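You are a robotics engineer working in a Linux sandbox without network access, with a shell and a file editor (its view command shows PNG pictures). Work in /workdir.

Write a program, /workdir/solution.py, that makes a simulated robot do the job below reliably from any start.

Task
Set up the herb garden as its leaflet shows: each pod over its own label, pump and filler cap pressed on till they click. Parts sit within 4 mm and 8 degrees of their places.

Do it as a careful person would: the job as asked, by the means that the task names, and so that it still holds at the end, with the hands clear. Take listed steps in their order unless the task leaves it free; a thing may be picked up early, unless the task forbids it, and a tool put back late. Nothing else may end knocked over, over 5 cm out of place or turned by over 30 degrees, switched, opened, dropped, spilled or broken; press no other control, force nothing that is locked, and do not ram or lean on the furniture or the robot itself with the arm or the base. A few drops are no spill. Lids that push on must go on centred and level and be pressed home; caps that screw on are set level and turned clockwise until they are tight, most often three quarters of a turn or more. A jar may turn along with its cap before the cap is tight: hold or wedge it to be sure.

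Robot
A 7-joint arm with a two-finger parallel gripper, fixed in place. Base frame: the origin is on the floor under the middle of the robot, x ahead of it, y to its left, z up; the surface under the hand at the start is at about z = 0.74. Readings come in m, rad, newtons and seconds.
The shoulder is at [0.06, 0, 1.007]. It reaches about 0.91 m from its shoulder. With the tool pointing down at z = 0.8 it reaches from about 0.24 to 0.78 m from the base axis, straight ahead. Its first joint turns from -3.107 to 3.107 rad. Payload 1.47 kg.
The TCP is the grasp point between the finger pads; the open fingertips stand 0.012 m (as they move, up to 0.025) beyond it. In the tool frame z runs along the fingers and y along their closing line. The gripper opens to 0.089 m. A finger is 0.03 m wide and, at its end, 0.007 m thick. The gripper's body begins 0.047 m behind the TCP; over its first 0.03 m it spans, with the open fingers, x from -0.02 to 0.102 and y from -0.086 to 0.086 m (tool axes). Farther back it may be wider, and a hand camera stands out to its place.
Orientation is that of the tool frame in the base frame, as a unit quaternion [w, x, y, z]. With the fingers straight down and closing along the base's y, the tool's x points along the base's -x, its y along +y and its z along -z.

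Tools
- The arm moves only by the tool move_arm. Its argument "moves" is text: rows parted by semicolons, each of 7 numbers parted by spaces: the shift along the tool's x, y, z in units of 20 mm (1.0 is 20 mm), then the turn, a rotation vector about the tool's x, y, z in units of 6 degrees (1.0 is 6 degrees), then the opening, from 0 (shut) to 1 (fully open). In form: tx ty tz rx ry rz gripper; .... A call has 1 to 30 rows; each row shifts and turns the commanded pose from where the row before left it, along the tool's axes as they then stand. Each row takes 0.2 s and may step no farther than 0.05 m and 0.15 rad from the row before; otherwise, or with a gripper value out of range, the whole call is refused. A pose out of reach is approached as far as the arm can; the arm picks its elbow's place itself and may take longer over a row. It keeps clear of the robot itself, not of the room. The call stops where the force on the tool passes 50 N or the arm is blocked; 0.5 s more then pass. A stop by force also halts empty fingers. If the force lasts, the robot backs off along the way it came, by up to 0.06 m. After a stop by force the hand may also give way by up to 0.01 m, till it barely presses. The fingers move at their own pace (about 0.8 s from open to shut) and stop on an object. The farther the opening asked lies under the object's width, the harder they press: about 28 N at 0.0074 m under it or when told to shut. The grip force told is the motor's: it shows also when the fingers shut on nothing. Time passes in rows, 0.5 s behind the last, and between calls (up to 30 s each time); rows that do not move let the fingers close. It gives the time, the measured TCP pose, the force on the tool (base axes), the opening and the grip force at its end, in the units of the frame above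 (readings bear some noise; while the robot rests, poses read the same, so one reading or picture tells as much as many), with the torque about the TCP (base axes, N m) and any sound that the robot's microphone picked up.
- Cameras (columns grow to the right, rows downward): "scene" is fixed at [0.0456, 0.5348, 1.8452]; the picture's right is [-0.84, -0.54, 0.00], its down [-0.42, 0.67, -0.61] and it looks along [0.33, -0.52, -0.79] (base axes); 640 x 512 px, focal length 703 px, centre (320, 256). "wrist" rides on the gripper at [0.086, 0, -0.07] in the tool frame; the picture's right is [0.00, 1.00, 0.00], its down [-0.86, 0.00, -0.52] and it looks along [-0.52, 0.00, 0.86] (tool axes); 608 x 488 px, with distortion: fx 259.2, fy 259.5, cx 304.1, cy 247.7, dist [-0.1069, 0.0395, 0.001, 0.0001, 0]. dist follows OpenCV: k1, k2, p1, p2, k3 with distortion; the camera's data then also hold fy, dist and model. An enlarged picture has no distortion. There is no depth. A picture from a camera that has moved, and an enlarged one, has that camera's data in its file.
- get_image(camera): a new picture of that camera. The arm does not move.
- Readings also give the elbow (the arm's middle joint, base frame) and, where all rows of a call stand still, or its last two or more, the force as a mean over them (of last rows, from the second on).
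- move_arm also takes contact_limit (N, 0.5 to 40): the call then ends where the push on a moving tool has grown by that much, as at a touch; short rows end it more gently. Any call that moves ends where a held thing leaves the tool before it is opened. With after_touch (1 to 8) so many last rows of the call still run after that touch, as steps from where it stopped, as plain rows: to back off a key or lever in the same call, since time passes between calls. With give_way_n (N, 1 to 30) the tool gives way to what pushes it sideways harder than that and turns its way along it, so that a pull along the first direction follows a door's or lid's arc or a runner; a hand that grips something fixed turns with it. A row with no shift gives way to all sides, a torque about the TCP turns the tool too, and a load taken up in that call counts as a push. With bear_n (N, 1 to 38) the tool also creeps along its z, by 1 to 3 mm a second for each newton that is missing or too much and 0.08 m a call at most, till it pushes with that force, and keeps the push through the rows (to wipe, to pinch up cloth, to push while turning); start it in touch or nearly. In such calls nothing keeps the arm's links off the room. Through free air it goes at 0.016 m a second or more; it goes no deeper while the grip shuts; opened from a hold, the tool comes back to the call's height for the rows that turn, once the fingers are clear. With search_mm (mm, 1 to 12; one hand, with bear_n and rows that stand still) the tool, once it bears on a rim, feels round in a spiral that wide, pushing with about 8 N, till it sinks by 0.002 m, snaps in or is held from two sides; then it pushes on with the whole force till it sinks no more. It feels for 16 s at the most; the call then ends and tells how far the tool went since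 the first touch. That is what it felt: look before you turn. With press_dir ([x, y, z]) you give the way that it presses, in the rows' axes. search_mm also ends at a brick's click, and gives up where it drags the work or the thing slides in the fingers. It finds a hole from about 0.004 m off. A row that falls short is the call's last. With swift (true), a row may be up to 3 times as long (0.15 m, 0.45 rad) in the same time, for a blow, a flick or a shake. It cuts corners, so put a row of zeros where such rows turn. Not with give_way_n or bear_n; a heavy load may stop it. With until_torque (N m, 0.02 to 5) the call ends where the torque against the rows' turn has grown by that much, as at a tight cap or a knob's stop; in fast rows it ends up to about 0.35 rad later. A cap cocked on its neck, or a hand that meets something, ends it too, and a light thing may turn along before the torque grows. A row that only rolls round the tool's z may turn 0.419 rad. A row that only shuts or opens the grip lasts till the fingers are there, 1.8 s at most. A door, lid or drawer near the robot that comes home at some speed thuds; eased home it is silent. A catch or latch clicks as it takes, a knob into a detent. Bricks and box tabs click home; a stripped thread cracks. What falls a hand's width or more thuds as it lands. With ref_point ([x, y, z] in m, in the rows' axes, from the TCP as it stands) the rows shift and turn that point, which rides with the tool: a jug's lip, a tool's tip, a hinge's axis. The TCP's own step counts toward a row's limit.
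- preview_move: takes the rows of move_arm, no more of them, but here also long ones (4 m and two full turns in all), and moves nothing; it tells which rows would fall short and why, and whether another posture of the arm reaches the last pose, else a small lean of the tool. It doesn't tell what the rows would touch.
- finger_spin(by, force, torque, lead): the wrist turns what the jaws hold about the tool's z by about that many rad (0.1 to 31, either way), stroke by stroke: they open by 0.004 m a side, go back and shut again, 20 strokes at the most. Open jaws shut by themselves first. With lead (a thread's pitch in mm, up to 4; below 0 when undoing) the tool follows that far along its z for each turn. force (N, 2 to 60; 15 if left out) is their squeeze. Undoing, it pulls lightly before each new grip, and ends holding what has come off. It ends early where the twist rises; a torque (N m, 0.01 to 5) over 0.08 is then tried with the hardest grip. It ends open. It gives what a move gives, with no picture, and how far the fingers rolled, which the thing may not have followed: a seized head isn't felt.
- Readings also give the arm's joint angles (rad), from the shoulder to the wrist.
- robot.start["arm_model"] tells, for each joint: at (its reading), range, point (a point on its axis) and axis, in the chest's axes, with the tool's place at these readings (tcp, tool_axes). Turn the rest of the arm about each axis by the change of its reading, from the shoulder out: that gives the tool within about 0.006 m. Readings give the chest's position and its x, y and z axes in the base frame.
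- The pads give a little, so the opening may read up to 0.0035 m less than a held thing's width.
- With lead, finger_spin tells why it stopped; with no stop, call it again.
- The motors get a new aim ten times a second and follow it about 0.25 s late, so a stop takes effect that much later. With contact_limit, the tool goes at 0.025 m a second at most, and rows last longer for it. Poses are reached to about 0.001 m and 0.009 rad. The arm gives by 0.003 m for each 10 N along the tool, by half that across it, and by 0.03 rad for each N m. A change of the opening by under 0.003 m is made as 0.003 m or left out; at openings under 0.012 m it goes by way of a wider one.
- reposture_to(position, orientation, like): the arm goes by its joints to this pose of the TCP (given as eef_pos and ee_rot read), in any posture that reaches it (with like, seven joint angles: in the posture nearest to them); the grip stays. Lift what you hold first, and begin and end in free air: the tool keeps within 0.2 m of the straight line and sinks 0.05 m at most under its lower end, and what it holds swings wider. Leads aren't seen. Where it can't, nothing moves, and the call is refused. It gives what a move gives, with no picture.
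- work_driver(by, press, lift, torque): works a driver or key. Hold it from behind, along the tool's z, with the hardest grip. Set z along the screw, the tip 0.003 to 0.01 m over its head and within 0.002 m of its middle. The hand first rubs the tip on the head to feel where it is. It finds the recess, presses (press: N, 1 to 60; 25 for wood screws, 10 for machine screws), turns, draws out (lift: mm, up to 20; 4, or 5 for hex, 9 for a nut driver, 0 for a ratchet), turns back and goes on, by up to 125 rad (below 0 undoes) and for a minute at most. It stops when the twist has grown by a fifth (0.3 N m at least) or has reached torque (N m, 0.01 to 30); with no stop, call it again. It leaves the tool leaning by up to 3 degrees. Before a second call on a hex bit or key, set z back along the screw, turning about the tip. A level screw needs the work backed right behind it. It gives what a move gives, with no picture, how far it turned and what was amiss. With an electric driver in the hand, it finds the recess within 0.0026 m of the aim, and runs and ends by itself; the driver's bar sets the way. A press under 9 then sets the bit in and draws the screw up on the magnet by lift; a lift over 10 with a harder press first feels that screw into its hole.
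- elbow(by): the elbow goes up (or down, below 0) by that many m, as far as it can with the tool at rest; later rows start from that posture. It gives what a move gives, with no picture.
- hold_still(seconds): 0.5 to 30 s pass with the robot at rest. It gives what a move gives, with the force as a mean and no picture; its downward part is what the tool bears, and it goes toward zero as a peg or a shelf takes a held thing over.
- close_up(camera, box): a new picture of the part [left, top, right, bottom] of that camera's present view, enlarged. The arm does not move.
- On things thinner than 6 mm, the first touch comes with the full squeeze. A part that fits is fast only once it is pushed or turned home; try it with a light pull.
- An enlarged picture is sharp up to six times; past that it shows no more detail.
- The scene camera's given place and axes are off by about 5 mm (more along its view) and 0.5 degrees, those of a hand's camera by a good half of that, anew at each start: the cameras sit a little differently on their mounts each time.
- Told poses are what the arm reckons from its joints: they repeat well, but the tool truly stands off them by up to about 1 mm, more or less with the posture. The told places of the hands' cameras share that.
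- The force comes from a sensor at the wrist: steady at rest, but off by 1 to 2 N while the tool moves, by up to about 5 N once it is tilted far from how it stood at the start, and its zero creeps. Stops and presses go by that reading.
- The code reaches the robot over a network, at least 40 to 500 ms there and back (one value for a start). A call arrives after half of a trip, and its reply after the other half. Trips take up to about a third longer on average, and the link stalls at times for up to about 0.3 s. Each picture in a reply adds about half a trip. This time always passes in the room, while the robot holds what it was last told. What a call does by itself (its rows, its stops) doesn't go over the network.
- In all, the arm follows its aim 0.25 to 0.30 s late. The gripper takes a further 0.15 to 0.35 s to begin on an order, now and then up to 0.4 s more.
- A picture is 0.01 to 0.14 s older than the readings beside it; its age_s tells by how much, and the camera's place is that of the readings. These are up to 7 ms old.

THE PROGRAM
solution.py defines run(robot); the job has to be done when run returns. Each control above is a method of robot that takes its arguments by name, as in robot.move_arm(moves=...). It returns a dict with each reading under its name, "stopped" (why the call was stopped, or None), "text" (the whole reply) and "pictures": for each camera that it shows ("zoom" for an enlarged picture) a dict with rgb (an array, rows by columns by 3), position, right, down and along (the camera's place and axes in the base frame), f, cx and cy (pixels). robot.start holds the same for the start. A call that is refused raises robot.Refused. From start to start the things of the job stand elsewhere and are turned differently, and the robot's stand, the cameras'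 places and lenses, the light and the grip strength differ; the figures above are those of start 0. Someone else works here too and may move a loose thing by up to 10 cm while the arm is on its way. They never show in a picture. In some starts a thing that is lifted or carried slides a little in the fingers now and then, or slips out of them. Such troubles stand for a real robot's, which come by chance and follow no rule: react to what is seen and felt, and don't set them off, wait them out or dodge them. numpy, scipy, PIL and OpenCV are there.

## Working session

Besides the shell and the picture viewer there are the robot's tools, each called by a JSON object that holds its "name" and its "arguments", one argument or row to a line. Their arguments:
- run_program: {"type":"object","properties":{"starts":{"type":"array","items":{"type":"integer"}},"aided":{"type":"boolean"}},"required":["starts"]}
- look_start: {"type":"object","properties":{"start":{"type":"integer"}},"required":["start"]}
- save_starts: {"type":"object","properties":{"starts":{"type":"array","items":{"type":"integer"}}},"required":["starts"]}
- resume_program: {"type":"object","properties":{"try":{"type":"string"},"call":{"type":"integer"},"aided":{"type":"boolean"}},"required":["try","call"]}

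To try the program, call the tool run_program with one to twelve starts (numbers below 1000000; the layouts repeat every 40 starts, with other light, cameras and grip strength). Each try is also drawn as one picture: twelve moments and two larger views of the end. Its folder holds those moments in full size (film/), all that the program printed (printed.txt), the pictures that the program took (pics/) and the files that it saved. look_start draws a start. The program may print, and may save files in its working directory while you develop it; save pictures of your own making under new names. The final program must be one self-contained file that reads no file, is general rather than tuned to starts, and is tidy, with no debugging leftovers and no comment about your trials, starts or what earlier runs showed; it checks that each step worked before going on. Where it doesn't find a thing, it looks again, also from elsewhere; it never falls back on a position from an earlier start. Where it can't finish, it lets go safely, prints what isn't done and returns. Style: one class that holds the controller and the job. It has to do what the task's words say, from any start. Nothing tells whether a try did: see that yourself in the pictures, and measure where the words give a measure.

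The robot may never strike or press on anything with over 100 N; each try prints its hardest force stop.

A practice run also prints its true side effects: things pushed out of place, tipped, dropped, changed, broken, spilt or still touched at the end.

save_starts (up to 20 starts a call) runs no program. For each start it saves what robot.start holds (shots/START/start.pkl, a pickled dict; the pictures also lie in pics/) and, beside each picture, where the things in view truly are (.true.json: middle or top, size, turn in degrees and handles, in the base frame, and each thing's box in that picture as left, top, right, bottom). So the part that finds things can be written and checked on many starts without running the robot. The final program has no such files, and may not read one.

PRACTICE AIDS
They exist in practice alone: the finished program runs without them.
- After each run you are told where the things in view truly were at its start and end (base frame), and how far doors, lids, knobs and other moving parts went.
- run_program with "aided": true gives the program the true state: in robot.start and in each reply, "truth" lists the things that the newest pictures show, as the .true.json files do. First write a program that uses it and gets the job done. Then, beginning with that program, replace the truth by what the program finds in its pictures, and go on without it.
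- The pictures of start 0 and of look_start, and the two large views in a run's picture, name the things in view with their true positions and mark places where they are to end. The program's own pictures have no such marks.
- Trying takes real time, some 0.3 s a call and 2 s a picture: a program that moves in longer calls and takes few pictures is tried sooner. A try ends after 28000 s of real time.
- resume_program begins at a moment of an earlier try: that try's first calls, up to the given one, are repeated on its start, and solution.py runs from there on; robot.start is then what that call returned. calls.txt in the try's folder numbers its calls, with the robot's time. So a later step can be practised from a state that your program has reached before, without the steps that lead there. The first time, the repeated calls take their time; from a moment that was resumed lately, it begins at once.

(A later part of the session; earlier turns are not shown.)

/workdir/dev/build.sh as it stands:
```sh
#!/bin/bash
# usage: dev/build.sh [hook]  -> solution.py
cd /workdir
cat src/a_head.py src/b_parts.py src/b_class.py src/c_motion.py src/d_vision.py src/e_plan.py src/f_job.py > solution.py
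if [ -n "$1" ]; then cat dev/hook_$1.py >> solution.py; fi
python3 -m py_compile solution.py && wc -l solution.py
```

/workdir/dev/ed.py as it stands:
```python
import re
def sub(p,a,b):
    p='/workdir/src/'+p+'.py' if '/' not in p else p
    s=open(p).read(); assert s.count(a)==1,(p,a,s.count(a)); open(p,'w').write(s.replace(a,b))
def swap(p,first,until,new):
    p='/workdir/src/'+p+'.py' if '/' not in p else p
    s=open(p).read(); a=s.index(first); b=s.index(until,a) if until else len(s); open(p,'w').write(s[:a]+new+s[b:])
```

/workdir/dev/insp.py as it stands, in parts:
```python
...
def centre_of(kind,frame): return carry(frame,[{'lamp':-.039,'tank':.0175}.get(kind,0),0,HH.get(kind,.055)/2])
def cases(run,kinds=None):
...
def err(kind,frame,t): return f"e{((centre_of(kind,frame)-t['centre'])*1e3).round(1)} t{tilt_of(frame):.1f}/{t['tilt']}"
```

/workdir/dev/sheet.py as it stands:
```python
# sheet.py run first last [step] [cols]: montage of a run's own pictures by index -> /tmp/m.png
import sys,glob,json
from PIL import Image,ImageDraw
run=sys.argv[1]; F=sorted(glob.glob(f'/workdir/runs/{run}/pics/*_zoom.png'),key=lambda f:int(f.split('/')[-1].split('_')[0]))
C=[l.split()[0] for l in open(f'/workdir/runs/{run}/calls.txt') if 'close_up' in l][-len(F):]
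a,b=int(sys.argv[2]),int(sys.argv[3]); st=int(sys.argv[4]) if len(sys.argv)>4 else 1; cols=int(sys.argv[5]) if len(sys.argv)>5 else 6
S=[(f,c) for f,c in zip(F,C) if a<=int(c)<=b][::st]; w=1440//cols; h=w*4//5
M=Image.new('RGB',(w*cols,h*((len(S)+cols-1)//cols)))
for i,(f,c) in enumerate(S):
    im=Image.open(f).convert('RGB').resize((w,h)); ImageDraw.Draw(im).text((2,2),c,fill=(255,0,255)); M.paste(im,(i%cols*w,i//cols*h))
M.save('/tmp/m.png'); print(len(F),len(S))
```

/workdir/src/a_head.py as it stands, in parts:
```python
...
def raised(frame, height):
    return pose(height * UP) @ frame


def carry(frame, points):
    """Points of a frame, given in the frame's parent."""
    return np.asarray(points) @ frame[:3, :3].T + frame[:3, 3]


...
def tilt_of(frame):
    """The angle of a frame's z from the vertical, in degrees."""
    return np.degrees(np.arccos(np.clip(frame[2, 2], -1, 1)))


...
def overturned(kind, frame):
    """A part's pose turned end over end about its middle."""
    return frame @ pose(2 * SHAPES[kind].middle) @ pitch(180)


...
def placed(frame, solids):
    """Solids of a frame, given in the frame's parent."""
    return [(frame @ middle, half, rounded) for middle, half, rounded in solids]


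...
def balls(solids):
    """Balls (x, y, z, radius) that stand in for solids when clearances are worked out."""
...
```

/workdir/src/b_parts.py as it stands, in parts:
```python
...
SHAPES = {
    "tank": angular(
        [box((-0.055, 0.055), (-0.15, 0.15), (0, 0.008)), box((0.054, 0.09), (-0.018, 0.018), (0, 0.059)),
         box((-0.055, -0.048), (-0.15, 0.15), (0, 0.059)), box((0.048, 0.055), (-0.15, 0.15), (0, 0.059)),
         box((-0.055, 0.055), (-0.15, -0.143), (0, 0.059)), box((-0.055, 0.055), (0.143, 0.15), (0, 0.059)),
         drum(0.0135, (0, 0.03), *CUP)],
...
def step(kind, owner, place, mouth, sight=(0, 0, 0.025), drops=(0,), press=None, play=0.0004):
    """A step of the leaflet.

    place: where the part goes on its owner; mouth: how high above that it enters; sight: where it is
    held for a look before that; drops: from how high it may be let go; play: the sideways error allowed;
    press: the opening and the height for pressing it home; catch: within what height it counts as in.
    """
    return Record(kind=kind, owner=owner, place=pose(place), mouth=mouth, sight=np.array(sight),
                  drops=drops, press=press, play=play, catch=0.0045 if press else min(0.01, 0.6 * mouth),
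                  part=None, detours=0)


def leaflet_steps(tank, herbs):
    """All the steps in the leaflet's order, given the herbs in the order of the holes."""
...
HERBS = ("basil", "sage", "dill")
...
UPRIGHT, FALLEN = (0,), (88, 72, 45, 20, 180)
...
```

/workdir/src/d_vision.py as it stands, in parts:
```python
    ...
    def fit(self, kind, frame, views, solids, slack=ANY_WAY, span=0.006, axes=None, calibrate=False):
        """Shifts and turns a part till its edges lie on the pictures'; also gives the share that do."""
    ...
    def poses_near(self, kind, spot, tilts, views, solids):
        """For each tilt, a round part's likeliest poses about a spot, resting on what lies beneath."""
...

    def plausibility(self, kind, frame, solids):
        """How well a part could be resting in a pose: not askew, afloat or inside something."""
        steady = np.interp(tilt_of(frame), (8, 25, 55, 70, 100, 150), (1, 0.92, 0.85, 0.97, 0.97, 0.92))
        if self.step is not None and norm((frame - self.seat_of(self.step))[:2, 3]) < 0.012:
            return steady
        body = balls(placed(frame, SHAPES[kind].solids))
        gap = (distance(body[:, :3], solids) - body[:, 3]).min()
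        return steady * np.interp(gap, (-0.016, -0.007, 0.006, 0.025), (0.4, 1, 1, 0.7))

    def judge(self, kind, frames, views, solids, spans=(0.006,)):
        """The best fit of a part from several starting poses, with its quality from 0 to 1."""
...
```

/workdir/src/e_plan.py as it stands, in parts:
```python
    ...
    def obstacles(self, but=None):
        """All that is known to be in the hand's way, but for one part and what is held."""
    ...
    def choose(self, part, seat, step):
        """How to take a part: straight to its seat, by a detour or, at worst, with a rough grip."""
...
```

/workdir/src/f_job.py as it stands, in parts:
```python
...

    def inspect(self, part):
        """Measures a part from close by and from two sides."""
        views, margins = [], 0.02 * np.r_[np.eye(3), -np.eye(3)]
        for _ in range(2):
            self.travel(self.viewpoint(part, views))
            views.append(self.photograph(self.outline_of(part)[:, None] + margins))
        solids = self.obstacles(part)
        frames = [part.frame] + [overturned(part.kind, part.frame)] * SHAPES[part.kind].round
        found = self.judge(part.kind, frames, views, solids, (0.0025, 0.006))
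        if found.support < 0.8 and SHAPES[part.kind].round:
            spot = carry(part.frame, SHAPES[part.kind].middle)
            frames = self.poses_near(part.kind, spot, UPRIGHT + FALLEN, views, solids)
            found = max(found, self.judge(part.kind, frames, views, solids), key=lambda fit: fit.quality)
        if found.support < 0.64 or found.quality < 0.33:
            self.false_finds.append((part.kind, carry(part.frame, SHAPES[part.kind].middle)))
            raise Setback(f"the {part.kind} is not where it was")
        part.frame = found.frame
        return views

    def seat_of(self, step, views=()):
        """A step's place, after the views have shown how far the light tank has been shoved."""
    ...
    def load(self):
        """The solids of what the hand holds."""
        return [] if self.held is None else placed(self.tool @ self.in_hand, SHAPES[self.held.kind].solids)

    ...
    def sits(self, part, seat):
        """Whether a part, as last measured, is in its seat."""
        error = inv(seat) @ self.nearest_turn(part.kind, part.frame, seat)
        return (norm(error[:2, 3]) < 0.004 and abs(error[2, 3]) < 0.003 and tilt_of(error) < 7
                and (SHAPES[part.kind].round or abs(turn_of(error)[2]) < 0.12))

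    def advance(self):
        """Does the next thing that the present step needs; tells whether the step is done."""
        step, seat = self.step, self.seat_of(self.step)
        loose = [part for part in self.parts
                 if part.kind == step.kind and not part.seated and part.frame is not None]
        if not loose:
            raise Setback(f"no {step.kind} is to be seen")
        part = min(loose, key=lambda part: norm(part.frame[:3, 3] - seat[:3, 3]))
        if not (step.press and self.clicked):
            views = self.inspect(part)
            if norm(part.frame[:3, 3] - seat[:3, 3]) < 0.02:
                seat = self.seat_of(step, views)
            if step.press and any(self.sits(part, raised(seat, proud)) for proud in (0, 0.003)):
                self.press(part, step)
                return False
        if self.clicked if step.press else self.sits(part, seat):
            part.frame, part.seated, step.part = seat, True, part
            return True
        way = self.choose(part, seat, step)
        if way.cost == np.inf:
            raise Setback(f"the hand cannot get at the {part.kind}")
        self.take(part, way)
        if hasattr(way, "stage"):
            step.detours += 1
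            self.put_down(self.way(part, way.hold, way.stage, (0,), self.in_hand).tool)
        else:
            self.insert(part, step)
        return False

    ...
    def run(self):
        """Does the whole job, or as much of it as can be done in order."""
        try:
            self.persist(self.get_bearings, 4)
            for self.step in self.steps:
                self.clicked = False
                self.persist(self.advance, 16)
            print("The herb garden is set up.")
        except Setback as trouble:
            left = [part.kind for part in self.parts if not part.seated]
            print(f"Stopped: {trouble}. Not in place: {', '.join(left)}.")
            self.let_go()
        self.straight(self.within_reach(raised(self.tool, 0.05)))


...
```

```bash
cd /workdir; cat > /tmp/t52.py <<'E'
import pickle,numpy as np,collections
O=pickle.load(open('/tmp/o1.pkl','rb'))+pickle.load(open('/tmp/o2.pkl','rb'))
G=collections.defaultdict(list)
for run,c,k,inside,tilt,r in O:
    q=[s*(1+a)/2*p for t,s,a,p in r]; good=int(abs(r[1][0]-tilt)<abs(r[0][0]-tilt)-20)
    if 60<tilt<120: good=int(q[1]>q[0]); cls='lying'
    else: cls='up' if tilt<60 else 'down'
    G[k if k not in('basil','sage','dill') else 'pod',bool(inside),cls].append((q[1-good]/max(q[good],1e-6),run[5:],c,r,good))
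for key,v in sorted(G.items()):
    v.sort(key=lambda x:-x[0]); print(key,len(v),'wrong/right',np.percentile([x[0] for x in v],[50,90,100]).round(2),'wins',sum(x[0]>1 for x in v),v[0][1:] if v[0][0]>.9 else '')
E
python3 /tmp/t52.py
```

```text
('basket', False, 'down') 1 wrong/right [0.33 0.33 0.33] wins 0 
('basket', False, 'lying') 7 wrong/right [0.37 0.68 0.89] wins 0 
('basket', False, 'up') 66 wrong/right [0.38 0.48 0.5 ] wins 0 
('basket', True, 'up') 64 wrong/right [0.23 0.26 0.43] wins 0 
('cap', False, 'down') 26 wrong/right [0.88 0.91 0.93] wins 0 ('tart47', 562, [(178, np.float64(0.95), 0.71, 0.92), (2, np.float64(0.83), 0.68, 1.0)], 0)
('cap', False, 'lying') 1 wrong/right [0.76 0.76 0.76] wins 0 
('cap', False, 'up') 20 wrong/right [0.73 0.82 1.12] wins 1 ('tart9', 327, [(37, np.float64(0.47), 0.7, 0.89), (160, np.float64(0.51), 0.7, 0.92)], 0)
('cap', True, 'up') 19 wrong/right [0.71 0.74 0.75] wins 0 
('dome', False, 'down') 3 wrong/right [0.81 0.94 0.97] wins 0 ('tart6', 436, [(0, np.float64(0.72), 0.86, 0.95), (176, np.float64(0.76), 0.88, 0.92)], 1)
('dome', False, 'lying') 2 wrong/right [0.61 0.64 0.65] wins 0 
('dome', False, 'up') 63 wrong/right [0.73 0.85 0.91] wins 0 ('tart18', 255, [(0, np.float64(0.88), 0.75, 1.0), (179, np.float64(0.89), 0.71, 0.92)], 0)
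('dome', True, 'down') 1 wrong/right [0.95 0.95 0.95] wins 0 ('tart6', 483, [(12, np.float64(0.55), 0.06, 0.53), (170, np.float64(0.52), 0.14, 0.55)], 1)
('dome', True, 'up') 61 wrong/right [0.94 0.98 1.  ] wins 1 ('tart41', 567, [(0, np.float64(0.87), 0.06, 0.4), (179, np.float64(0.86), 0.16, 0.37)], 0)
('float', False, 'lying') 4 wrong/right [0.21 0.23 0.24] wins 0 
('float', False, 'up') 22 wrong/right [0.2  0.29 0.3 ] wins 0 
('float', True, 'lying') 20 wrong/right [0.36 0.47 0.48] wins 0 
('float', True, 'up') 22 wrong/right [0.55 0.63 0.7 ] wins 0 
('pod', False, 'lying') 33 wrong/right [0.63 0.71 0.94] wins 0 ('tart45', 282, [(51, np.float64(0.24), 0.47, 0.86), (122, np.float64(0.24), 0.25, 0.95)], 0)
('pod', False, 'up') 57 wrong/right [0.52 0.62 0.77] wins 0 
('pod', True, 'lying') 2 wrong/right [0.65 0.69 0.69] wins 0 
('pod', True, 'up') 61 wrong/right [0.45 0.55 0.58] wins 0 
('pump', False, 'lying') 14 wrong/right [0.71 0.8  0.83] wins 0 
('pump', False, 'up') 29 wrong/right [0.96 1.   1.02] wins 4 ('tart47', 42, [(0, np.float64(0.9), 0.42, 1.0), (180, np.float64(0.96), 0.47, 0.92)], 0)
('pump', True, 'lying') 1 wrong/right [0.74 0.74 0.74] wins 0 
('pump', True, 'up') 24 wrong/right [0.95 0.99 1.02] wins 2 ('tart59', 59, [(0, np.float64(0.81), 0.45, 1.0), (180, np.float64(0.92), 0.48, 0.88)], 0)
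```

```bash
cd /workdir; python3 dev/sheet.py 033_start22 250 281 1 5; sed -n 262,280p runs/033_start22/calls.txt | tr '\n' ';'
```

```text
222 7
262 729.9 s move_arm;263 731.6 s move_arm;264 733.1 s move_arm;265 736.4 s move_arm;266 736.9 s close_up;267 742.9 s move_arm;268 743.3 s close_up;269 777.5 s move_arm;270 777.9 s close_up;271 783.2 s move_arm;272 784.7 s move_arm;273 786.4 s move_arm;274 792.0 s move_arm;275 794.2 s move_arm;276 796.1 s move_arm;277 797.6 s move_arm;278 802.0 s move_arm;279 802.5 s close_up;280 808.4 s move_arm;
```

View /tmp/m.png

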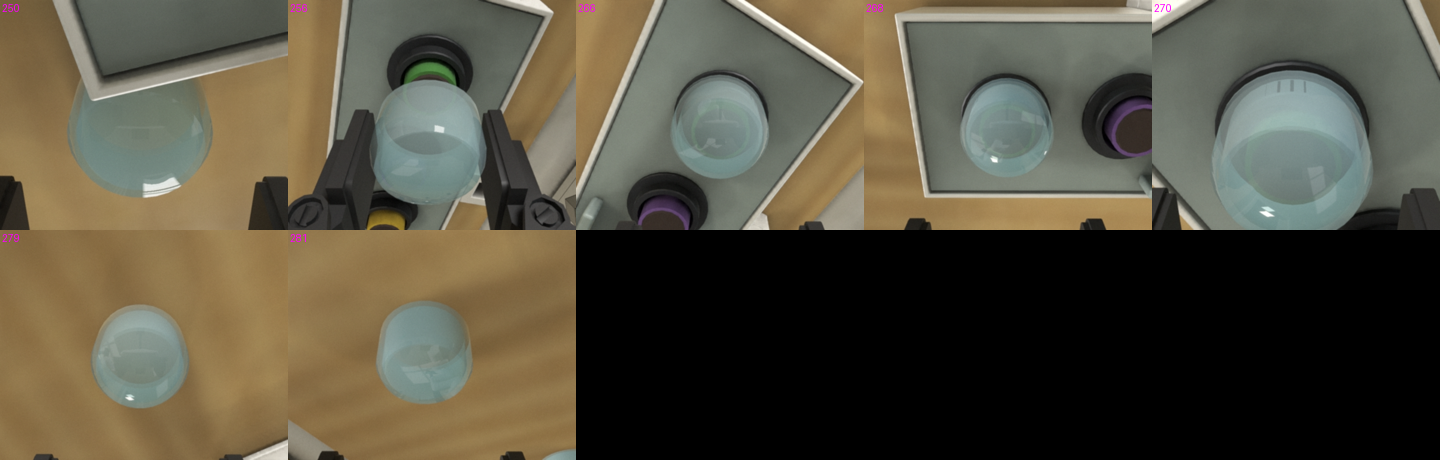

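```bash
cd /workdir; python3 - <<'E'
exec(open('dev/ed.py').read())
swap('d_vision','    def plausibility(','        body = balls(placed(frame','''    def over_seat(self, frame):
        """Whether a pose lies over the seat that the present step is about."""
        return self.step is not None and norm((frame - self.seat_of(self.step))[:2, 3]) < 0.012

    def plausibility(self, kind, frame, solids):
        """How well a part could be resting in a pose: not askew, afloat or inside something."""
        upended = 0.6 if kind == "pump" or self.over_seat(frame) else 0.92
        steady = np.interp(tilt_of(frame), (8, 25, 55, 70, 100, 150), (1, 0.92, 0.85, 0.97, 0.97, upended))
        if self.over_seat(frame):
            return steady
''')
swap('f_job','        solids = self.obstacles(part)\n        frames = [part.frame] +','        if found.support < 0.64','''        found = self.examine(part, views)
''')
sub('f_job','    def inspect(self, part):','''    def examine(self, part, views):
        """The best fit of a part to close views, also trying other ways up than the expected one."""
        kind, solids, frames = part.kind, self.obstacles(part), [part.frame]
        if SHAPES[kind].round:
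            frames += [self.seat_of(self.step) if self.over_seat(part.frame) else overturned(kind, part.frame)]
        found = self.judge(kind, frames, views, solids, (0.0025, 0.006))
        if found.support < 0.8 and SHAPES[kind].round:
            spot = carry(part.frame, SHAPES[kind].middle)
            frames = self.poses_near(kind, spot, UPRIGHT + FALLEN, views, solids)
            found = max(found, self.judge(kind, frames, views, solids), key=lambda fit: fit.quality)
        return found

    def inspect(self, part):''')
sub('f_job','''        way = self.choose(part, seat, step)
''','''        step.doubted = self.over_seat(part.frame) and not step.doubted
        if step.doubted:
            return False
        way = self.choose(part, seat, step)
''')
sub('b_parts','part=None, detours=0)','part=None, detours=0, doubted=False)')
E
dev/build.sh; cat > dev/exam.py <<'E'
# exam.py runs... : replay examine() on logged inspections; prints only the odd ones
exec(open('/workdir/dev/insp.py').read())
n=0; E=[]
for run in sys.argv[1:]:
    for j,part,vs,t,c in cases(run):
        j.leaflet=vs[1].m['leaflet']; k=part.kind
        steps=leaflet_steps(Record(part=j.tank),HERBS); seats=[]
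        for st in steps:
            st.part=Record(frame=j.seat_of(st),kind=st.kind)
            if st.kind==k: seats.append(st)
        j.step=min(seats,key=lambda st:norm((st.part.frame-part.frame)[:3,3])); seat=j.step.part.frame
        f=j.examine(part,vs); n+=1
        if f.frame is None: print(run[4:],c,k,'NONE'); continue
        e=norm(centre_of(k,f.frame)-t['centre']); truly=norm(centre_of(k,seat)-t['centre'])<.004 and t['tilt']<6
        part.frame=f.frame; sits=any(j.sits(part,raised(seat,p)) for p in ((0,.003) if j.step.press else (0,)))
        dt=abs(tilt_of(f.frame)-t['tilt']); dt=min(dt,abs(180-dt)) if k=='post' else dt
        if e>.003 or dt>6 or truly!=sits or f.support<.64 or f.quality<.33: print(run[4:],c,k,err(k,f.frame,t),f's{f.support:.2f} q{f.quality:.2f}','truly',truly,'sits',sits,flush=True)
print(n,'cases')
E
R=$(cd runs; ls -d 024_*); R2=$(cd runs; ls -d 025_* 027_* 028_* 029_*); (OMP_NUM_THREADS=1 timeout 570 python3 dev/exam.py $R > /tmp/e1.txt 2>&1 & OMP_NUM_THREADS=1 timeout 570 python3 dev/exam.py $R2 >/tmp/e2.txt 2>&1; wait); cat /tmp/e1.txt /tmp/e2.txt
```

```text
1400 solution.py
start14 117 deck e[0.5 0.5 0.3] t1.6/2 s0.90 q0.90 truly True sits False
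start18 420 post e[ -3.9 -47.4  59.7] t4.0/59 s0.52 q0.52 truly False sits False
start18 451 post e[-96.5 697.  -46.3] t72.9/59 s0.52 q0.18 truly False sits False
start18 488 post e[-186.5  376.4  -43.9] t87.9/59 s0.49 q0.42 truly False sits False
start18 519 post e[-187.7  376.6  -45.1] t87.3/59 s0.47 q0.41 truly False sits False
start18 552 post e[-189.2  378.6  -51.3] t91.7/59 s0.58 q0.51 truly False sits False
start18 584 post e[-189.6  377.8  -51.6] t89.2/59 s0.53 q0.46 truly False sits False
start18 617 post e[-191.1  380.6  -46.5] t81.0/59 s0.51 q0.44 truly False sits False
start18 651 post e[-191.1  378.8  -49.1] t84.8/59 s0.47 q0.41 truly False sits False
start18 684 post e[-192.   375.3  -41. ] t84.1/59 s0.49 q0.43 truly False sits False
start18 716 post e[-191.2  375.8  -44.7] t86.9/59 s0.52 q0.46 truly False sits False
start18 747 post e[-190.3  380.5  -53.8] t88.3/59 s0.53 q0.46 truly False sits False
start18 780 post e[-187.6  377.   -57.2] t88.4/59 s0.48 q0.40 truly False sits False
start18 812 post e[-184.3  377.8  -48.9] t85.6/59 s0.55 q0.48 truly False sits False
start18 844 post e[-185.8  377.8  -43.5] t85.7/59 s0.47 q0.41 truly False sits False
start6 483 dome e[-0.  -0.1  8.4] t2.7/180 s0.75 q0.45 truly False sits False
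start7 123 deck e[0.9 0.  0.2] t5.2/5 s0.89 q0.89 truly True sits False
start7 146 deck e[0.9 0.1 0.2] t5.1/5 s0.89 q0.89 truly True sits False
387 cases
start45 705 lamp e[0.7 0.6 0.1] t2.6/3 s0.96 q0.96 truly True sits False
start52 940 lamp e[136.2 278.8 -59.5] t5.7/62 s0.69 q0.69 truly False sits False
380 cases
```

```bash
cd /workdir; sed -i 's/self.persist(self.advance, 16)/self.persist(self.advance, 20)/' src/f_job.py; dev/build.sh log
```

```text
1504 solution.py
```

{"name": "run_program", "arguments": {
  "starts": [60,62,61,63,82,83,88,92],
  "aided": true
}}

```text
start 60: the program ran to its end; ended at 2930 s after 1044 calls; force stops 0; side effects: none; picture: runs/034_start60/film.png
truly, at the start (base frame, m): level float middle [0.373, -0.452, 0.787], turned 69.0 degrees; planter deck middle [0.43, -0.098, 0.761], turned -105.0 degrees; grow basket middle [0.407, 0.174, 0.773], turned 94.0 degrees; basil pod middle [0.678, 0.092, 0.775], turned 102.0 degrees; sprouting dome middle [0.376, 0.101, 0.764], turned -107.0 degrees; grow basket middle [0.494, 0.212, 0.773], turned -31.0 degrees; sage pod middle [0.763, 0.074, 0.76], turned -11.0 degrees; sprouting dome middle [0.503, 0.115, 0.764], turned -90.0 degrees; grow basket middle [0.605, 0.176, 0.773], turned 42.0 degrees; dill pod middle [0.721, 0.169, 0.775], turned -2.0 degrees; sprouting dome middle [0.587, 0.092, 0.764], turned -121.0 degrees; lamp post middle [0.508, -0.32, 0.843], turned -90.0 degrees; grow lamp middle [0.618, -0.389, 0.762], turned 0.0 degrees; water pump middle [0.397, -0.302, 0.766], turned -6.0 degrees; filler cap middle [0.547, -0.487, 0.756], turned -63.0 degrees; garden kit board middle [0.548, -0.12, 0.756], turned -90.0 degrees
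truly, at the end (base frame, m): level float middle [0.635, -0.236, 0.795], turned 175.0 degrees; planter deck middle [0.609, -0.12, 0.813], turned -90.0 degrees; grow basket middle [0.609, -0.165, 0.793], turned 49.0 degrees; basil pod middle [0.608, -0.025, 0.799], turned 76.0 degrees; sprouting dome middle [0.609, -0.165, 0.825], turned -61.0 degrees; grow basket middle [0.609, -0.095, 0.793], turned 134.0 degrees; sage pod middle [0.61, -0.095, 0.799], turned 45.0 degrees; sprouting dome middle [0.61, -0.094, 0.825], turned 135.0 degrees; grow basket middle [0.609, -0.025, 0.793], turned 117.0 degrees; dill pod middle [0.609, -0.164, 0.799], turned -29.0 degrees; sprouting dome middle [0.609, -0.025, 0.825], turned -49.0 degrees; lamp post middle [0.766, -0.093, 0.749], turned 16.0 degrees; grow lamp middle [0.618, -0.389, 0.762], turned 0.0 degrees; filler cap middle [0.589, -0.232, 0.814], turned -153.0 degrees; breakfast tray middle [0.488, -0.755, 0.749], turned -90.0 degrees; boiled egg middle [0.653, -0.671, 0.771], turned -90.0 degrees
Looking again: the arm did not get there (stopped in row 17: the held thing left the tool; the commanded pose is now the measured one).
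Looking again: the arm did not get there (stopped in row 5: the held thing left the tool; the commanded pose is now the measured one).
Looking again: the post is not where it was.
Looking again: the arm did not get there (stopped in row 5: the held thing left the tool; the commanded pose is now the measured one).
Looking again: the post is not where it was.
Looking again: the post is not where it was.
Looking again: the post is not where it was.
Looking again: the hand cannot get at the post.
Looking again: the post is not where it was.
Looking again: the post is not where it was.
Looking again: the post is not where it was.
Looking again: the post is not where it was.
Looking again: the post is not where it was.
Looking again: the post is not where it was.
Looking again: the post is not where it was.
Looking again: the post is not where it was.
Looking again: the post is not where it was.
Looking again: the post is not where it was.
Looking again: the post is not where it was.
Looking again: the hand cannot get at the post.
Stopped: the hand cannot get at the post. Not in place: post, lamp.

start 62: the program ran to its end; ended at 1831 s after 581 calls; force stops 0; side effects: none; picture: runs/034_start62/film.png
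truly, at the start (base frame, m): level float middle [0.278, -0.569, 0.787], turned 75.0 degrees; planter deck middle [0.283, -0.27, 0.761], turned -90.0 degrees; grow basket middle [0.223, 0.05, 0.773], turned 179.0 degrees; basil pod middle [0.504, -0.007, 0.775], turned 62.0 degrees; sprouting dome middle [0.23, -0.062, 0.764], turned 120.0 degrees; grow basket middle [0.357, 0.067, 0.773], turned -173.0 degrees; sage pod middle [0.367, -0.221, 0.775], turned -57.0 degrees; sprouting dome middle [0.407, -0.023, 0.764], turned -1.0 degrees; grow basket middle [0.476, 0.078, 0.773], turned -179.0 degrees; dill pod middle [0.616, -0.001, 0.767], turned -178.0 degrees; sprouting dome middle [0.512, -0.083, 0.764], turned 1.0 degrees; lamp post middle [0.358, -0.47, 0.843], turned -90.0 degrees; grow lamp middle [0.52, -0.559, 0.762], turned 121.0 degrees; water pump middle [0.302, -0.48, 0.766], turned -99.0 degrees; filler cap middle [0.376, -0.595, 0.756], turned 31.0 degrees; clothespin middle [0.533, 0.16, 0.749], turned 2.0 degrees
truly, at the end (base frame, m): level float middle [0.278, -0.569, 0.787], turned 75.0 degrees; planter deck middle [0.283, -0.27, 0.761], turned -90.0 degrees; grow basket middle [0.223, 0.05, 0.773], turned 179.0 degrees; basil pod middle [0.504, -0.007, 0.775], turned 62.0 degrees; sprouting dome middle [0.23, -0.062, 0.764], turned 120.0 degrees; grow basket middle [0.357, 0.067, 0.773], turned -173.0 degrees; sage pod middle [0.367, -0.221, 0.775], turned -57.0 degrees; sprouting dome middle [0.407, -0.023, 0.764], turned -1.0 degrees; grow basket middle [0.476, 0.078, 0.773], turned -179.0 degrees; dill pod middle [0.616, -0.001, 0.767], turned -178.0 degrees; sprouting dome middle [0.512, -0.083, 0.764], turned 1.0 degrees; lamp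 post middle [0.358, -0.47, 0.843], turned -90.0 degrees; grow lamp middle [0.52, -0.559, 0.762], turned 121.0 degrees; water pump middle [0.302, -0.48, 0.766], turned -99.0 degrees; filler cap middle [0.376, -0.595, 0.756], turned 31.0 degrees
Looking again: the pump is not where it was.
Looking again: the pump is not where it was.
Looking again: the pump is not where it was.
Looking again: no pump is to be seen.
Looking again: the pump is not where it was.
Looking again: no pump is to be seen.
Looking again: no pump is to be seen.
Looking again: the pump is not where it was.
Looking again: the pump is not where it was.
Looking again: no pump is to be seen.
Looking again: no pump is to be seen.
Looking again: no pump is to be seen.
Looking again: no view of the pump.
Looking again: no view of the pump.
Looking again: the pump is not where it was.
Looking again: no pump is to be seen.
Looking again: no pump is to be seen.
Looking again: no pump is to be seen.
Looking again: no view of the pump.
Looking again: no pump is to be seen.
Stopped: no pump is to be seen. Not in place: post, deck, lamp, cap, float, basil, sage, dill, dome, dome, dome, basket, basket, basket, pump.

start 61: the program ran to its end; ended at 1899 s after 622 calls; force stops 0; side effects: none; picture: runs/034_start61/film.png
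truly, at the start (base frame, m): level float middle [0.421, -0.654, 0.779], turned 164.0 degrees; planter deck middle [0.338, -0.218, 0.761], turned 91.0 degrees; grow basket middle [0.337, 0.069, 0.773], turned 175.0 degrees; basil pod middle [0.512, -0.028, 0.775], turned 168.0 degrees; sprouting dome middle [0.275, -0.011, 0.764], turned -41.0 degrees; grow basket middle [0.628, 0.069, 0.773], turned 63.0 degrees; sage pod middle [0.652, -0.13, 0.767], turned -144.0 degrees; sprouting dome middle [0.403, -0.035, 0.764], turned -90.0 degrees; grow basket middle [0.525, 0.06, 0.773], turned 167.0 degrees; dill pod middle [0.715, -0.012, 0.767], turned 95.0 degrees; sprouting dome middle [0.574, -0.066, 0.764], turned 87.0 degrees; lamp post middle [0.408, -0.47, 0.843], turned -90.0 degrees; grow lamp middle [0.518, -0.539, 0.762], turned 0.0 degrees; water pump middle [0.671, -0.425, 0.755], turned 87.0 degrees; filler cap middle [0.283, -0.521, 0.756], turned -70.0 degrees; planter tank middle [0.525, -0.27, 0.778], turned -90.0 degrees
truly, at the end (base frame, m): level float middle [0.421, -0.654, 0.779], turned 164.0 degrees; planter deck middle [0.338, -0.218, 0.761], turned 91.0 degrees; grow basket middle [0.337, 0.069, 0.773], turned 175.0 degrees; basil pod middle [0.512, -0.028, 0.775], turned 168.0 degrees; sprouting dome middle [0.275, -0.011, 0.764], turned -41.0 degrees; grow basket middle [0.628, 0.069, 0.773], turned 63.0 degrees; sage pod middle [0.652, -0.13, 0.767], turned -144.0 degrees; sprouting dome middle [0.403, -0.035, 0.764], turned -90.0 degrees; grow basket middle [0.525, 0.06, 0.773], turned 167.0 degrees; dill pod middle [0.715, -0.012, 0.767], turned 95.0 degrees; sprouting dome middle [0.574, -0.066, 0.764], turned 87.0 degrees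; lamp post middle [0.408, -0.47, 0.843], turned -90.0 degrees; grow lamp middle [0.518, -0.539, 0.762], turned 0.0 degrees; water pump middle [0.671, -0.425, 0.755], turned 87.0 degrees; filler cap middle [0.283, -0.521, 0.756], turned -70.0 degrees; planter tank middle [0.525, -0.27, 0.778], turned -90.0 degrees
Looking again: the pump is not where it was.
Looking again: the pump is not where it was.
Looking again: the pump is not where it was.
Looking again: the pump is not where it was.
Looking again: the pump is not where it was.
Looking again: no pump is to be seen.
Looking again: the pump is not where it was.
Looking again: no pump is to be seen.
Looking again: the pump is not where it was.
Looking again: no pump is to be seen.
Looking again: no pump is to be seen.
Looking again: the pump is not where it was.
Looking again: the pump is not where it was.
Looking again: no pump is to be seen.
Looking again: the pump is not where it was.
Looking again: no pump is to be seen.
Looking again: the pump is not where it was.
Looking again: no pump is to be seen.
Looking again: the pump is not where it was.
Looking again: no pump is to be seen.
Stopped: no pump is to be seen. Not in place: post, deck, lamp, cap, float, basil, sage, dill, dome, dome, dome, basket, basket, basket, pump.

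start 63: the program ran to its end; ended at 1167 s after 408 calls; force stops 0; side effects: none; picture: runs/034_start63/film.png
truly, at the start (base frame, m): level float middle [0.593, -0.355, 0.787], turned 114.0 degrees; planter deck middle [0.383, -0.12, 0.761], turned -90.0 degrees; grow basket middle [0.368, 0.2, 0.773], turned -90.0 degrees; basil pod middle [0.687, 0.161, 0.775], turned 142.0 degrees; sprouting dome middle [0.321, 0.112, 0.764], turned -12.0 degrees; grow basket middle [0.445, 0.213, 0.773], turned 125.0 degrees; sage pod middle [0.687, 0.085, 0.775], turned 159.0 degrees; sprouting dome middle [0.448, 0.084, 0.764], turned 147.0 degrees; grow basket middle [0.727, 0.233, 0.761], turned 134.0 degrees; dill pod middle [0.468, -0.035, 0.775], turned 50.0 degrees; sprouting dome middle [0.546, 0.152, 0.764], turned 34.0 degrees; lamp post middle [0.458, -0.32, 0.843], turned -90.0 degrees; grow lamp middle [0.572, -0.466, 0.762], turned -13.0 degrees; water pump middle [0.333, -0.335, 0.766], turned -110.0 degrees; filler cap middle [0.399, -0.503, 0.752], turned -7.0 degrees; planter tank middle [0.575, -0.12, 0.778], turned -90.0 degrees
truly, at the end (base frame, m): level float middle [0.584, -0.236, 0.795], turned 128.0 degrees; planter deck middle [0.559, -0.12, 0.813], turned -90.0 degrees; grow basket middle [0.559, -0.096, 0.793], turned -36.0 degrees; basil pod middle [0.559, -0.025, 0.799], turned -66.0 degrees; sprouting dome middle [0.558, -0.166, 0.825], turned 2.0 degrees; grow basket middle [0.559, -0.025, 0.793], turned -25.0 degrees; sage pod middle [0.559, -0.096, 0.799], turned -8.0 degrees; sprouting dome middle [0.56, -0.025, 0.825], turned 12.0 degrees; grow basket middle [0.558, -0.166, 0.793], turned 55.0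 degrees; dill pod middle [0.558, -0.165, 0.799], turned 82.0 degrees; sprouting dome middle [0.559, -0.097, 0.825], turned -72.0 degrees; lamp post middle [0.629, -0.12, 0.865], turned -180.0 degrees; grow lamp middle [0.589, -0.12, 0.951], turned -90.0 degrees; filler cap middle [0.538, -0.232, 0.814], turned -71.0 degrees; planter tank middle [0.576, -0.12, 0.778], turned -90.0 degrees; garden kit board middle [0.498, -0.12, 0.756], turned -90.0 degrees
The herb garden is set up.

start 82: the program ran to its end; ended at 997 s after 425 calls; force stops 0; side effects: none; picture: runs/034_start82/film.png
truly, at the start (base frame, m): level float middle [0.649, -0.431, 0.787], turned 141.0 degrees; planter deck middle [0.443, -0.028, 0.761], turned -76.0 degrees; grow basket middle [0.367, 0.261, 0.773], turned -57.0 degrees; basil pod middle [0.732, 0.167, 0.775], turned 76.0 degrees; sprouting dome middle [0.577, 0.179, 0.764], turned -55.0 degrees; grow basket middle [0.453, 0.264, 0.773], turned -114.0 degrees; sage pod middle [0.729, 0.043, 0.775], turned 90.0 degrees; sprouting dome middle [0.503, 0.165, 0.764], turned -90.0 degrees; grow basket middle [0.55, 0.256, 0.773], turned 12.0 degrees; dill pod middle [0.768, 0.225, 0.767], turned -172.0 degrees; sprouting dome middle [0.666, 0.14, 0.764], turned -132.0 degrees; lamp post middle [0.508, -0.27, 0.843], turned -90.0 degrees; grow lamp middle [0.618, -0.339, 0.762], turned 0.0 degrees; water pump middle [0.388, -0.28, 0.766], turned 51.0 degrees; filler cap middle [0.412, -0.446, 0.754], turned -69.0 degrees; garden kit board middle [0.548, -0.07, 0.756], turned -90.0 degrees
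truly, at the end (base frame, m): planter deck middle [0.609, -0.07, 0.813], turned -90.0 degrees; grow basket middle [0.61, -0.115, 0.793], turned 60.0 degrees; basil pod middle [0.61, 0.026, 0.799], turned 150.0 degrees; sprouting dome middle [0.61, -0.044, 0.825], turned -55.0 degrees; grow basket middle [0.609, -0.044, 0.793], turned 66.0 degrees; sage pod middle [0.609, -0.044, 0.799], turned 99.0 degrees; sprouting dome middle [0.61, -0.115, 0.825], turned 60.0 degrees; grow basket middle [0.609, 0.026, 0.793], turned -61.0 degrees; dill pod middle [0.609, -0.116, 0.799], turned 159.0 degrees; sprouting dome middle [0.609, 0.025, 0.825], turned 33.0 degrees; lamp post middle [0.679, -0.07, 0.865], turned 90.0 degrees; grow lamp middle [0.639, -0.069, 0.951], turned -90.0 degrees; filler cap middle [0.589, -0.182, 0.814], turned 105.0 degrees; planter tank middle [0.626, -0.07, 0.778], turned -90.0 degrees; garden kit board middle [0.548, -0.07, 0.756], turned -90.0 degrees
Looking again: the arm did not get there (stopped in row 7: the held thing left the tool; the commanded pose is now the measured one).
The herb garden is set up.

start 83: the program ran to its end; ended at 1178 s after 445 calls; force stops 0; side effects: none; picture: runs/034_start83/film.png
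truly, at the start (base frame, m): level float middle [0.405, -0.641, 0.749], turned -179.0 degrees; planter deck middle [0.383, -0.22, 0.761], turned -90.0 degrees; grow basket middle [0.513, -0.009, 0.773], turned 130.0 degrees; basil pod middle [0.674, 0.113, 0.775], turned -173.0 degrees; sprouting dome middle [0.323, 0.015, 0.764], turned 145.0 degrees; grow basket middle [0.364, 0.1, 0.773], turned 46.0 degrees; sage pod middle [0.725, 0.06, 0.754], turned 89.0 degrees; sprouting dome middle [0.416, 0.005, 0.764], turned 124.0 degrees; grow basket middle [0.53, 0.078, 0.773], turned -117.0 degrees; dill pod middle [0.719, -0.181, 0.766], turned -72.0 degrees; sprouting dome middle [0.615, 0.028, 0.764], turned -5.0 degrees; lamp post middle [0.458, -0.42, 0.843], turned -90.0 degrees; grow lamp middle [0.568, -0.489, 0.762], turned 0.0 degrees; water pump middle [0.367, -0.44, 0.766], turned 22.0 degrees; filler cap middle [0.332, -0.503, 0.756], turned -78.0 degrees; planter tank middle [0.575, -0.22, 0.778], turned -90.0 degrees
truly, at the end (base frame, m): level float middle [0.584, -0.336, 0.795], turned 150.0 degrees; planter deck middle [0.558, -0.22, 0.813], turned -90.0 degrees; grow basket middle [0.557, -0.125, 0.793], turned 41.0 degrees; basil pod middle [0.557, -0.125, 0.799], turned 60.0 degrees; sprouting dome middle [0.558, -0.265, 0.825], turned -45.0 degrees; grow basket middle [0.559, -0.265, 0.793], turned -53.0 degrees; sage pod middle [0.557, -0.194, 0.799], turned -60.0 degrees; sprouting dome middle [0.558, -0.194, 0.825], turned -24.0 degrees; grow basket middle [0.558, -0.194, 0.793], turned -103.0 degrees; dill pod middle [0.56, -0.265, 0.799], turned -40.0 degrees; sprouting dome middle [0.557, -0.126, 0.825], turned 96.0 degrees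; lamp post middle [0.629, -0.22, 0.865], turned -180.0 degrees; grow lamp middle [0.589, -0.221, 0.951], turned -90.0 degrees; filler cap middle [0.539, -0.332, 0.814], turned 162.0 degrees; planter tank middle [0.576, -0.22, 0.778], turned -90.0 degrees; garden kit board middle [0.498, -0.22, 0.756], turned -90.0 degrees
The herb garden is set up.

start 88: the program ran to its end; ended at 1100 s after 449 calls; force stops 0; side effects: none; picture: runs/034_start88/film.png
truly, at the start (base frame, m): level float middle [0.313, -0.454, 0.787], turned 64.0 degrees; planter deck middle [0.283, -0.22, 0.761], turned -90.0 degrees; grow basket middle [0.272, 0.119, 0.773], turned 127.0 degrees; basil pod middle [0.577, -0.017, 0.775], turned -127.0 degrees; sprouting dome middle [0.274, -0.003, 0.764], turned 12.0 degrees; grow basket middle [0.353, 0.1, 0.773], turned -90.0 degrees; sage pod middle [0.366, -0.254, 0.775], turned 166.0 degrees; sprouting dome middle [0.353, 0.015, 0.764], turned -90.0 degrees; grow basket middle [0.438, 0.1, 0.773], turned -90.0 degrees; dill pod middle [0.505, 0.076, 0.775], turned 92.0 degrees; sprouting dome middle [0.46, -0.018, 0.764], turned -6.0 degrees; lamp post middle [0.358, -0.42, 0.843], turned -90.0 degrees; grow lamp middle [0.495, -0.522, 0.762], turned -111.0 degrees; water pump middle [0.268, -0.42, 0.766], turned -90.0 degrees; filler cap middle [0.222, -0.583, 0.756], turned -26.0 degrees; garden kit board middle [0.398, -0.22, 0.756], turned -90.0 degrees
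truly, at the end (base frame, m): level float middle [0.484, -0.336, 0.795], turned -134.0 degrees; planter deck middle [0.458, -0.221, 0.813], turned -90.0 degrees; grow basket middle [0.459, -0.266, 0.793], turned 21.0 degrees; basil pod middle [0.458, -0.126, 0.799], turned 157.0 degrees; sprouting dome middle [0.458, -0.195, 0.825], turned 57.0 degrees; grow basket middle [0.458, -0.196, 0.793], turned 105.0 degrees; sage pod middle [0.459, -0.195, 0.799], turned 44.0 degrees; sprouting dome middle [0.458, -0.265, 0.825], turned -178.0 degrees; grow basket middle [0.458, -0.126, 0.793], turned 165.0 degrees; dill pod middle [0.459, -0.266, 0.799], turned 77.0 degrees; sprouting dome middle [0.458, -0.126, 0.825], turned -110.0 degrees; lamp post middle [0.529, -0.22, 0.865], turned -90.0 degrees; grow lamp middle [0.489, -0.22, 0.953], turned -90.0 degrees; filler cap middle [0.438, -0.333, 0.814], turned 136.0 degrees; planter tank middle [0.476, -0.22, 0.778], turned -90.0 degrees; herb garden leaflet middle [0.743, -0.191, 0.873], turned -88.0 degrees
Looking again: the dome is not where it was.
The herb garden is set up.

start 92: the program ran to its end; ended at 1377 s after 569 calls; force stops 0; side effects: none; picture: runs/034_start92/film.png
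truly, at the start (base frame, m): level float middle [0.296, -0.391, 0.787], turned 150.0 degrees; planter deck middle [0.283, -0.17, 0.761], turned -90.0 degrees; grow basket middle [0.217, 0.16, 0.773], turned -111.0 degrees; basil pod middle [0.542, 0.157, 0.775], turned -19.0 degrees; sprouting dome middle [0.216, 0.059, 0.764], turned 19.0 degrees; grow basket middle [0.353, 0.15, 0.773], turned -90.0 degrees; sage pod middle [0.676, 0.136, 0.767], turned -125.0 degrees; sprouting dome middle [0.308, 0.058, 0.764], turned -93.0 degrees; grow basket middle [0.465, 0.126, 0.773], turned 11.0 degrees; dill pod middle [0.586, 0.03, 0.775], turned -126.0 degrees; sprouting dome middle [0.426, 0.037, 0.764], turned 46.0 degrees; lamp post middle [0.358, -0.37, 0.843], turned -90.0 degrees; grow lamp middle [0.468, -0.439, 0.762], turned 0.0 degrees; water pump middle [0.368, -0.323, 0.766], turned -11.0 degrees; filler cap middle [0.513, -0.547, 0.754], turned 80.0 degrees; planter tank middle [0.475, -0.17, 0.778], turned -90.0 degrees
truly, at the end (base frame, m): level float middle [0.484, -0.286, 0.795], turned -136.0 degrees; planter deck middle [0.458, -0.17, 0.813], turned -90.0 degrees; grow basket middle [0.457, -0.214, 0.793], turned 11.0 degrees; basil pod middle [0.458, -0.076, 0.799], turned 115.0 degrees; sprouting dome middle [0.457, -0.215, 0.825], turned -55.0 degrees; grow basket middle [0.458, -0.145, 0.793], turned -121.0 degrees; sage pod middle [0.457, -0.146, 0.799], turned -97.0 degrees; sprouting dome middle [0.457, -0.145, 0.825], turned -2.0 degrees; grow basket middle [0.458, -0.076, 0.793], turned 101.0 degrees; dill pod middle [0.457, -0.215, 0.799], turned 142.0 degrees; sprouting dome middle [0.458, -0.076, 0.825], turned -60.0 degrees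; lamp post middle [0.529, -0.17, 0.865], turned 90.0 degrees; grow lamp middle [0.489, -0.17, 0.951], turned -90.0 degrees; filler cap middle [0.439, -0.282, 0.814], turned 34.0 degrees; planter tank middle [0.476, -0.17, 0.778], turned -90.0 degrees; herb garden leaflet middle [0.728, -0.16, 0.873], turned -90.0 degrees
Looking again: the basket is not where it was.
Looking again: the post does not go in.
The herb garden is set up.
```

```bash
cd /workdir; for s in 61 62; do echo == $s; grep -v elbow runs/034_start$s/log.txt | head -24 | cut -c1-110; done; python3 dev/sheet.py 034_start62 1 42 1 7
```

```text
== 61
calib 0.64 [5.3 0.9 6.6] [ 0.01 -0.72 -0.31] [ 0.5128 -0.269   0.7473]
  leaflet [ 0.204  0.03  -0.008] 0.0 views 10
  find post q0.72 e[7.7 4.3 2. ] t1.5/0 yaw-0.2
  find deck q0.63 e[-4.6  0.6 -6.2] t1.6/0 yaw0.1
  find lamp q0.78 e[ 3.8  0.8 -0.9] t0.7/0 yaw-0.2
  find cap q0.40 e[ 271.  -217.9  -12.8] t12.5/0
  find float q0.55 e[ 1.  -5.9 -8.8] t0.7/0
  find basil q0.33 NONE
  find sage q0.43 e[-5.5  1.2  4.2] t1.5/0
  find dill q0.53 e[ 5.   0.6 -2.7] t0.7/0
  find dome q0.46 e[-5.6  1.2 -5.1] t1.4/0
  find dome q0.43 e[ 3.8 -0.2 -6.1] t6.9/0
  find dome q0.33 NONE
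  find basket q0.58 e[ 6.6  0.9 -7.2] t3.9/0
  find basket q0.51 e[-5.8  2.8 -8.2] t3.9/0
  find basket q0.51 e[ 4.4  0.8 -3.6] t1.4/0
  find pump q0.60 e[3.2 0.6 0.1] t90.3/90
labels ['basil', 'sage', 'dill'] 610s
== pump call 40 sim 90s real 610s cpu 315s
  !!SETBACK the pump is not where it was call 44
  leaflet [ 0.206  0.03  -0.008] 0.0 views 10
  find post q0.78 e[5.3 1.2 2.4] t1.4/0 yaw0.1
  find deck q0.65 e[-4.8  0.9 -4.5] t1.2/0 yaw0.1
  find lamp q0.75 e[ 4.2  1.  -0.5] t0.6/0 yaw-0.2
== 62
calib 0.6 [ 7.1 -2.5  0.6] [-0.02 -0.73 -0.3 ] [ 0.4629 -0.269   0.748 ]
  leaflet [ 0.194  0.03  -0.008] 1.5 views 10
  find post q0.67 e[6.7 2.2 3.2] t0.5/0 yaw-0.7
  find deck q0.63 e[3.5 0.8 0.7] t1.0/0 yaw-0.1
  find lamp q0.71 e[ 3.4 -3.6 -7.9] t1.0/0 yaw-0.4
  find cap q0.45 e[ -1.6  -7.8 -14.5] t6.8/0
  find float q0.39 e[ 2.9  3.8 -3.7] t15.3/0
  find basil q0.33 NONE
  find sage q0.38 e[-5.1  0.4 -0.2] t0.5/0
  find dill q0.49 e[74.4 73.8  4.3] t5.4/0
  find dome q0.44 e[-5.4 -0.1 -2.8] t4.8/0
  find dome q0.34 e[-3.3  0.7  1.4] t96.4/0
  find dome q0.33 NONE
  find basket q0.49 e[-5.7  0.4 -2.1] t0.9/0
  find basket q0.46 e[-4.5  0.1  0.4] t2.1/0
  find basket q0.40 e[-8.2 -0.7 -2.4] t6.3/0
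  find pump q0.37 e[-4.8 -1.3 -3.2] t8.3/0
labels ['basil', 'sage', 'dill'] 624s
== pump call 40 sim 92s real 624s cpu 336s
  !!SETBACK the pump is not where it was call 44
  leaflet [ 0.194  0.03  -0.008] 1.5 views 10
  find post q0.73 e[5.9 1.4 3.2] t0.8/0 yaw0.1
  find deck q0.70 e[-15.6  26.4 126.4] t70.8/0 yaw-0.4
  find lamp q0.72 e[ 3.4 -3.1 -7.8] t1.0/0 yaw-0.6
219 16
```

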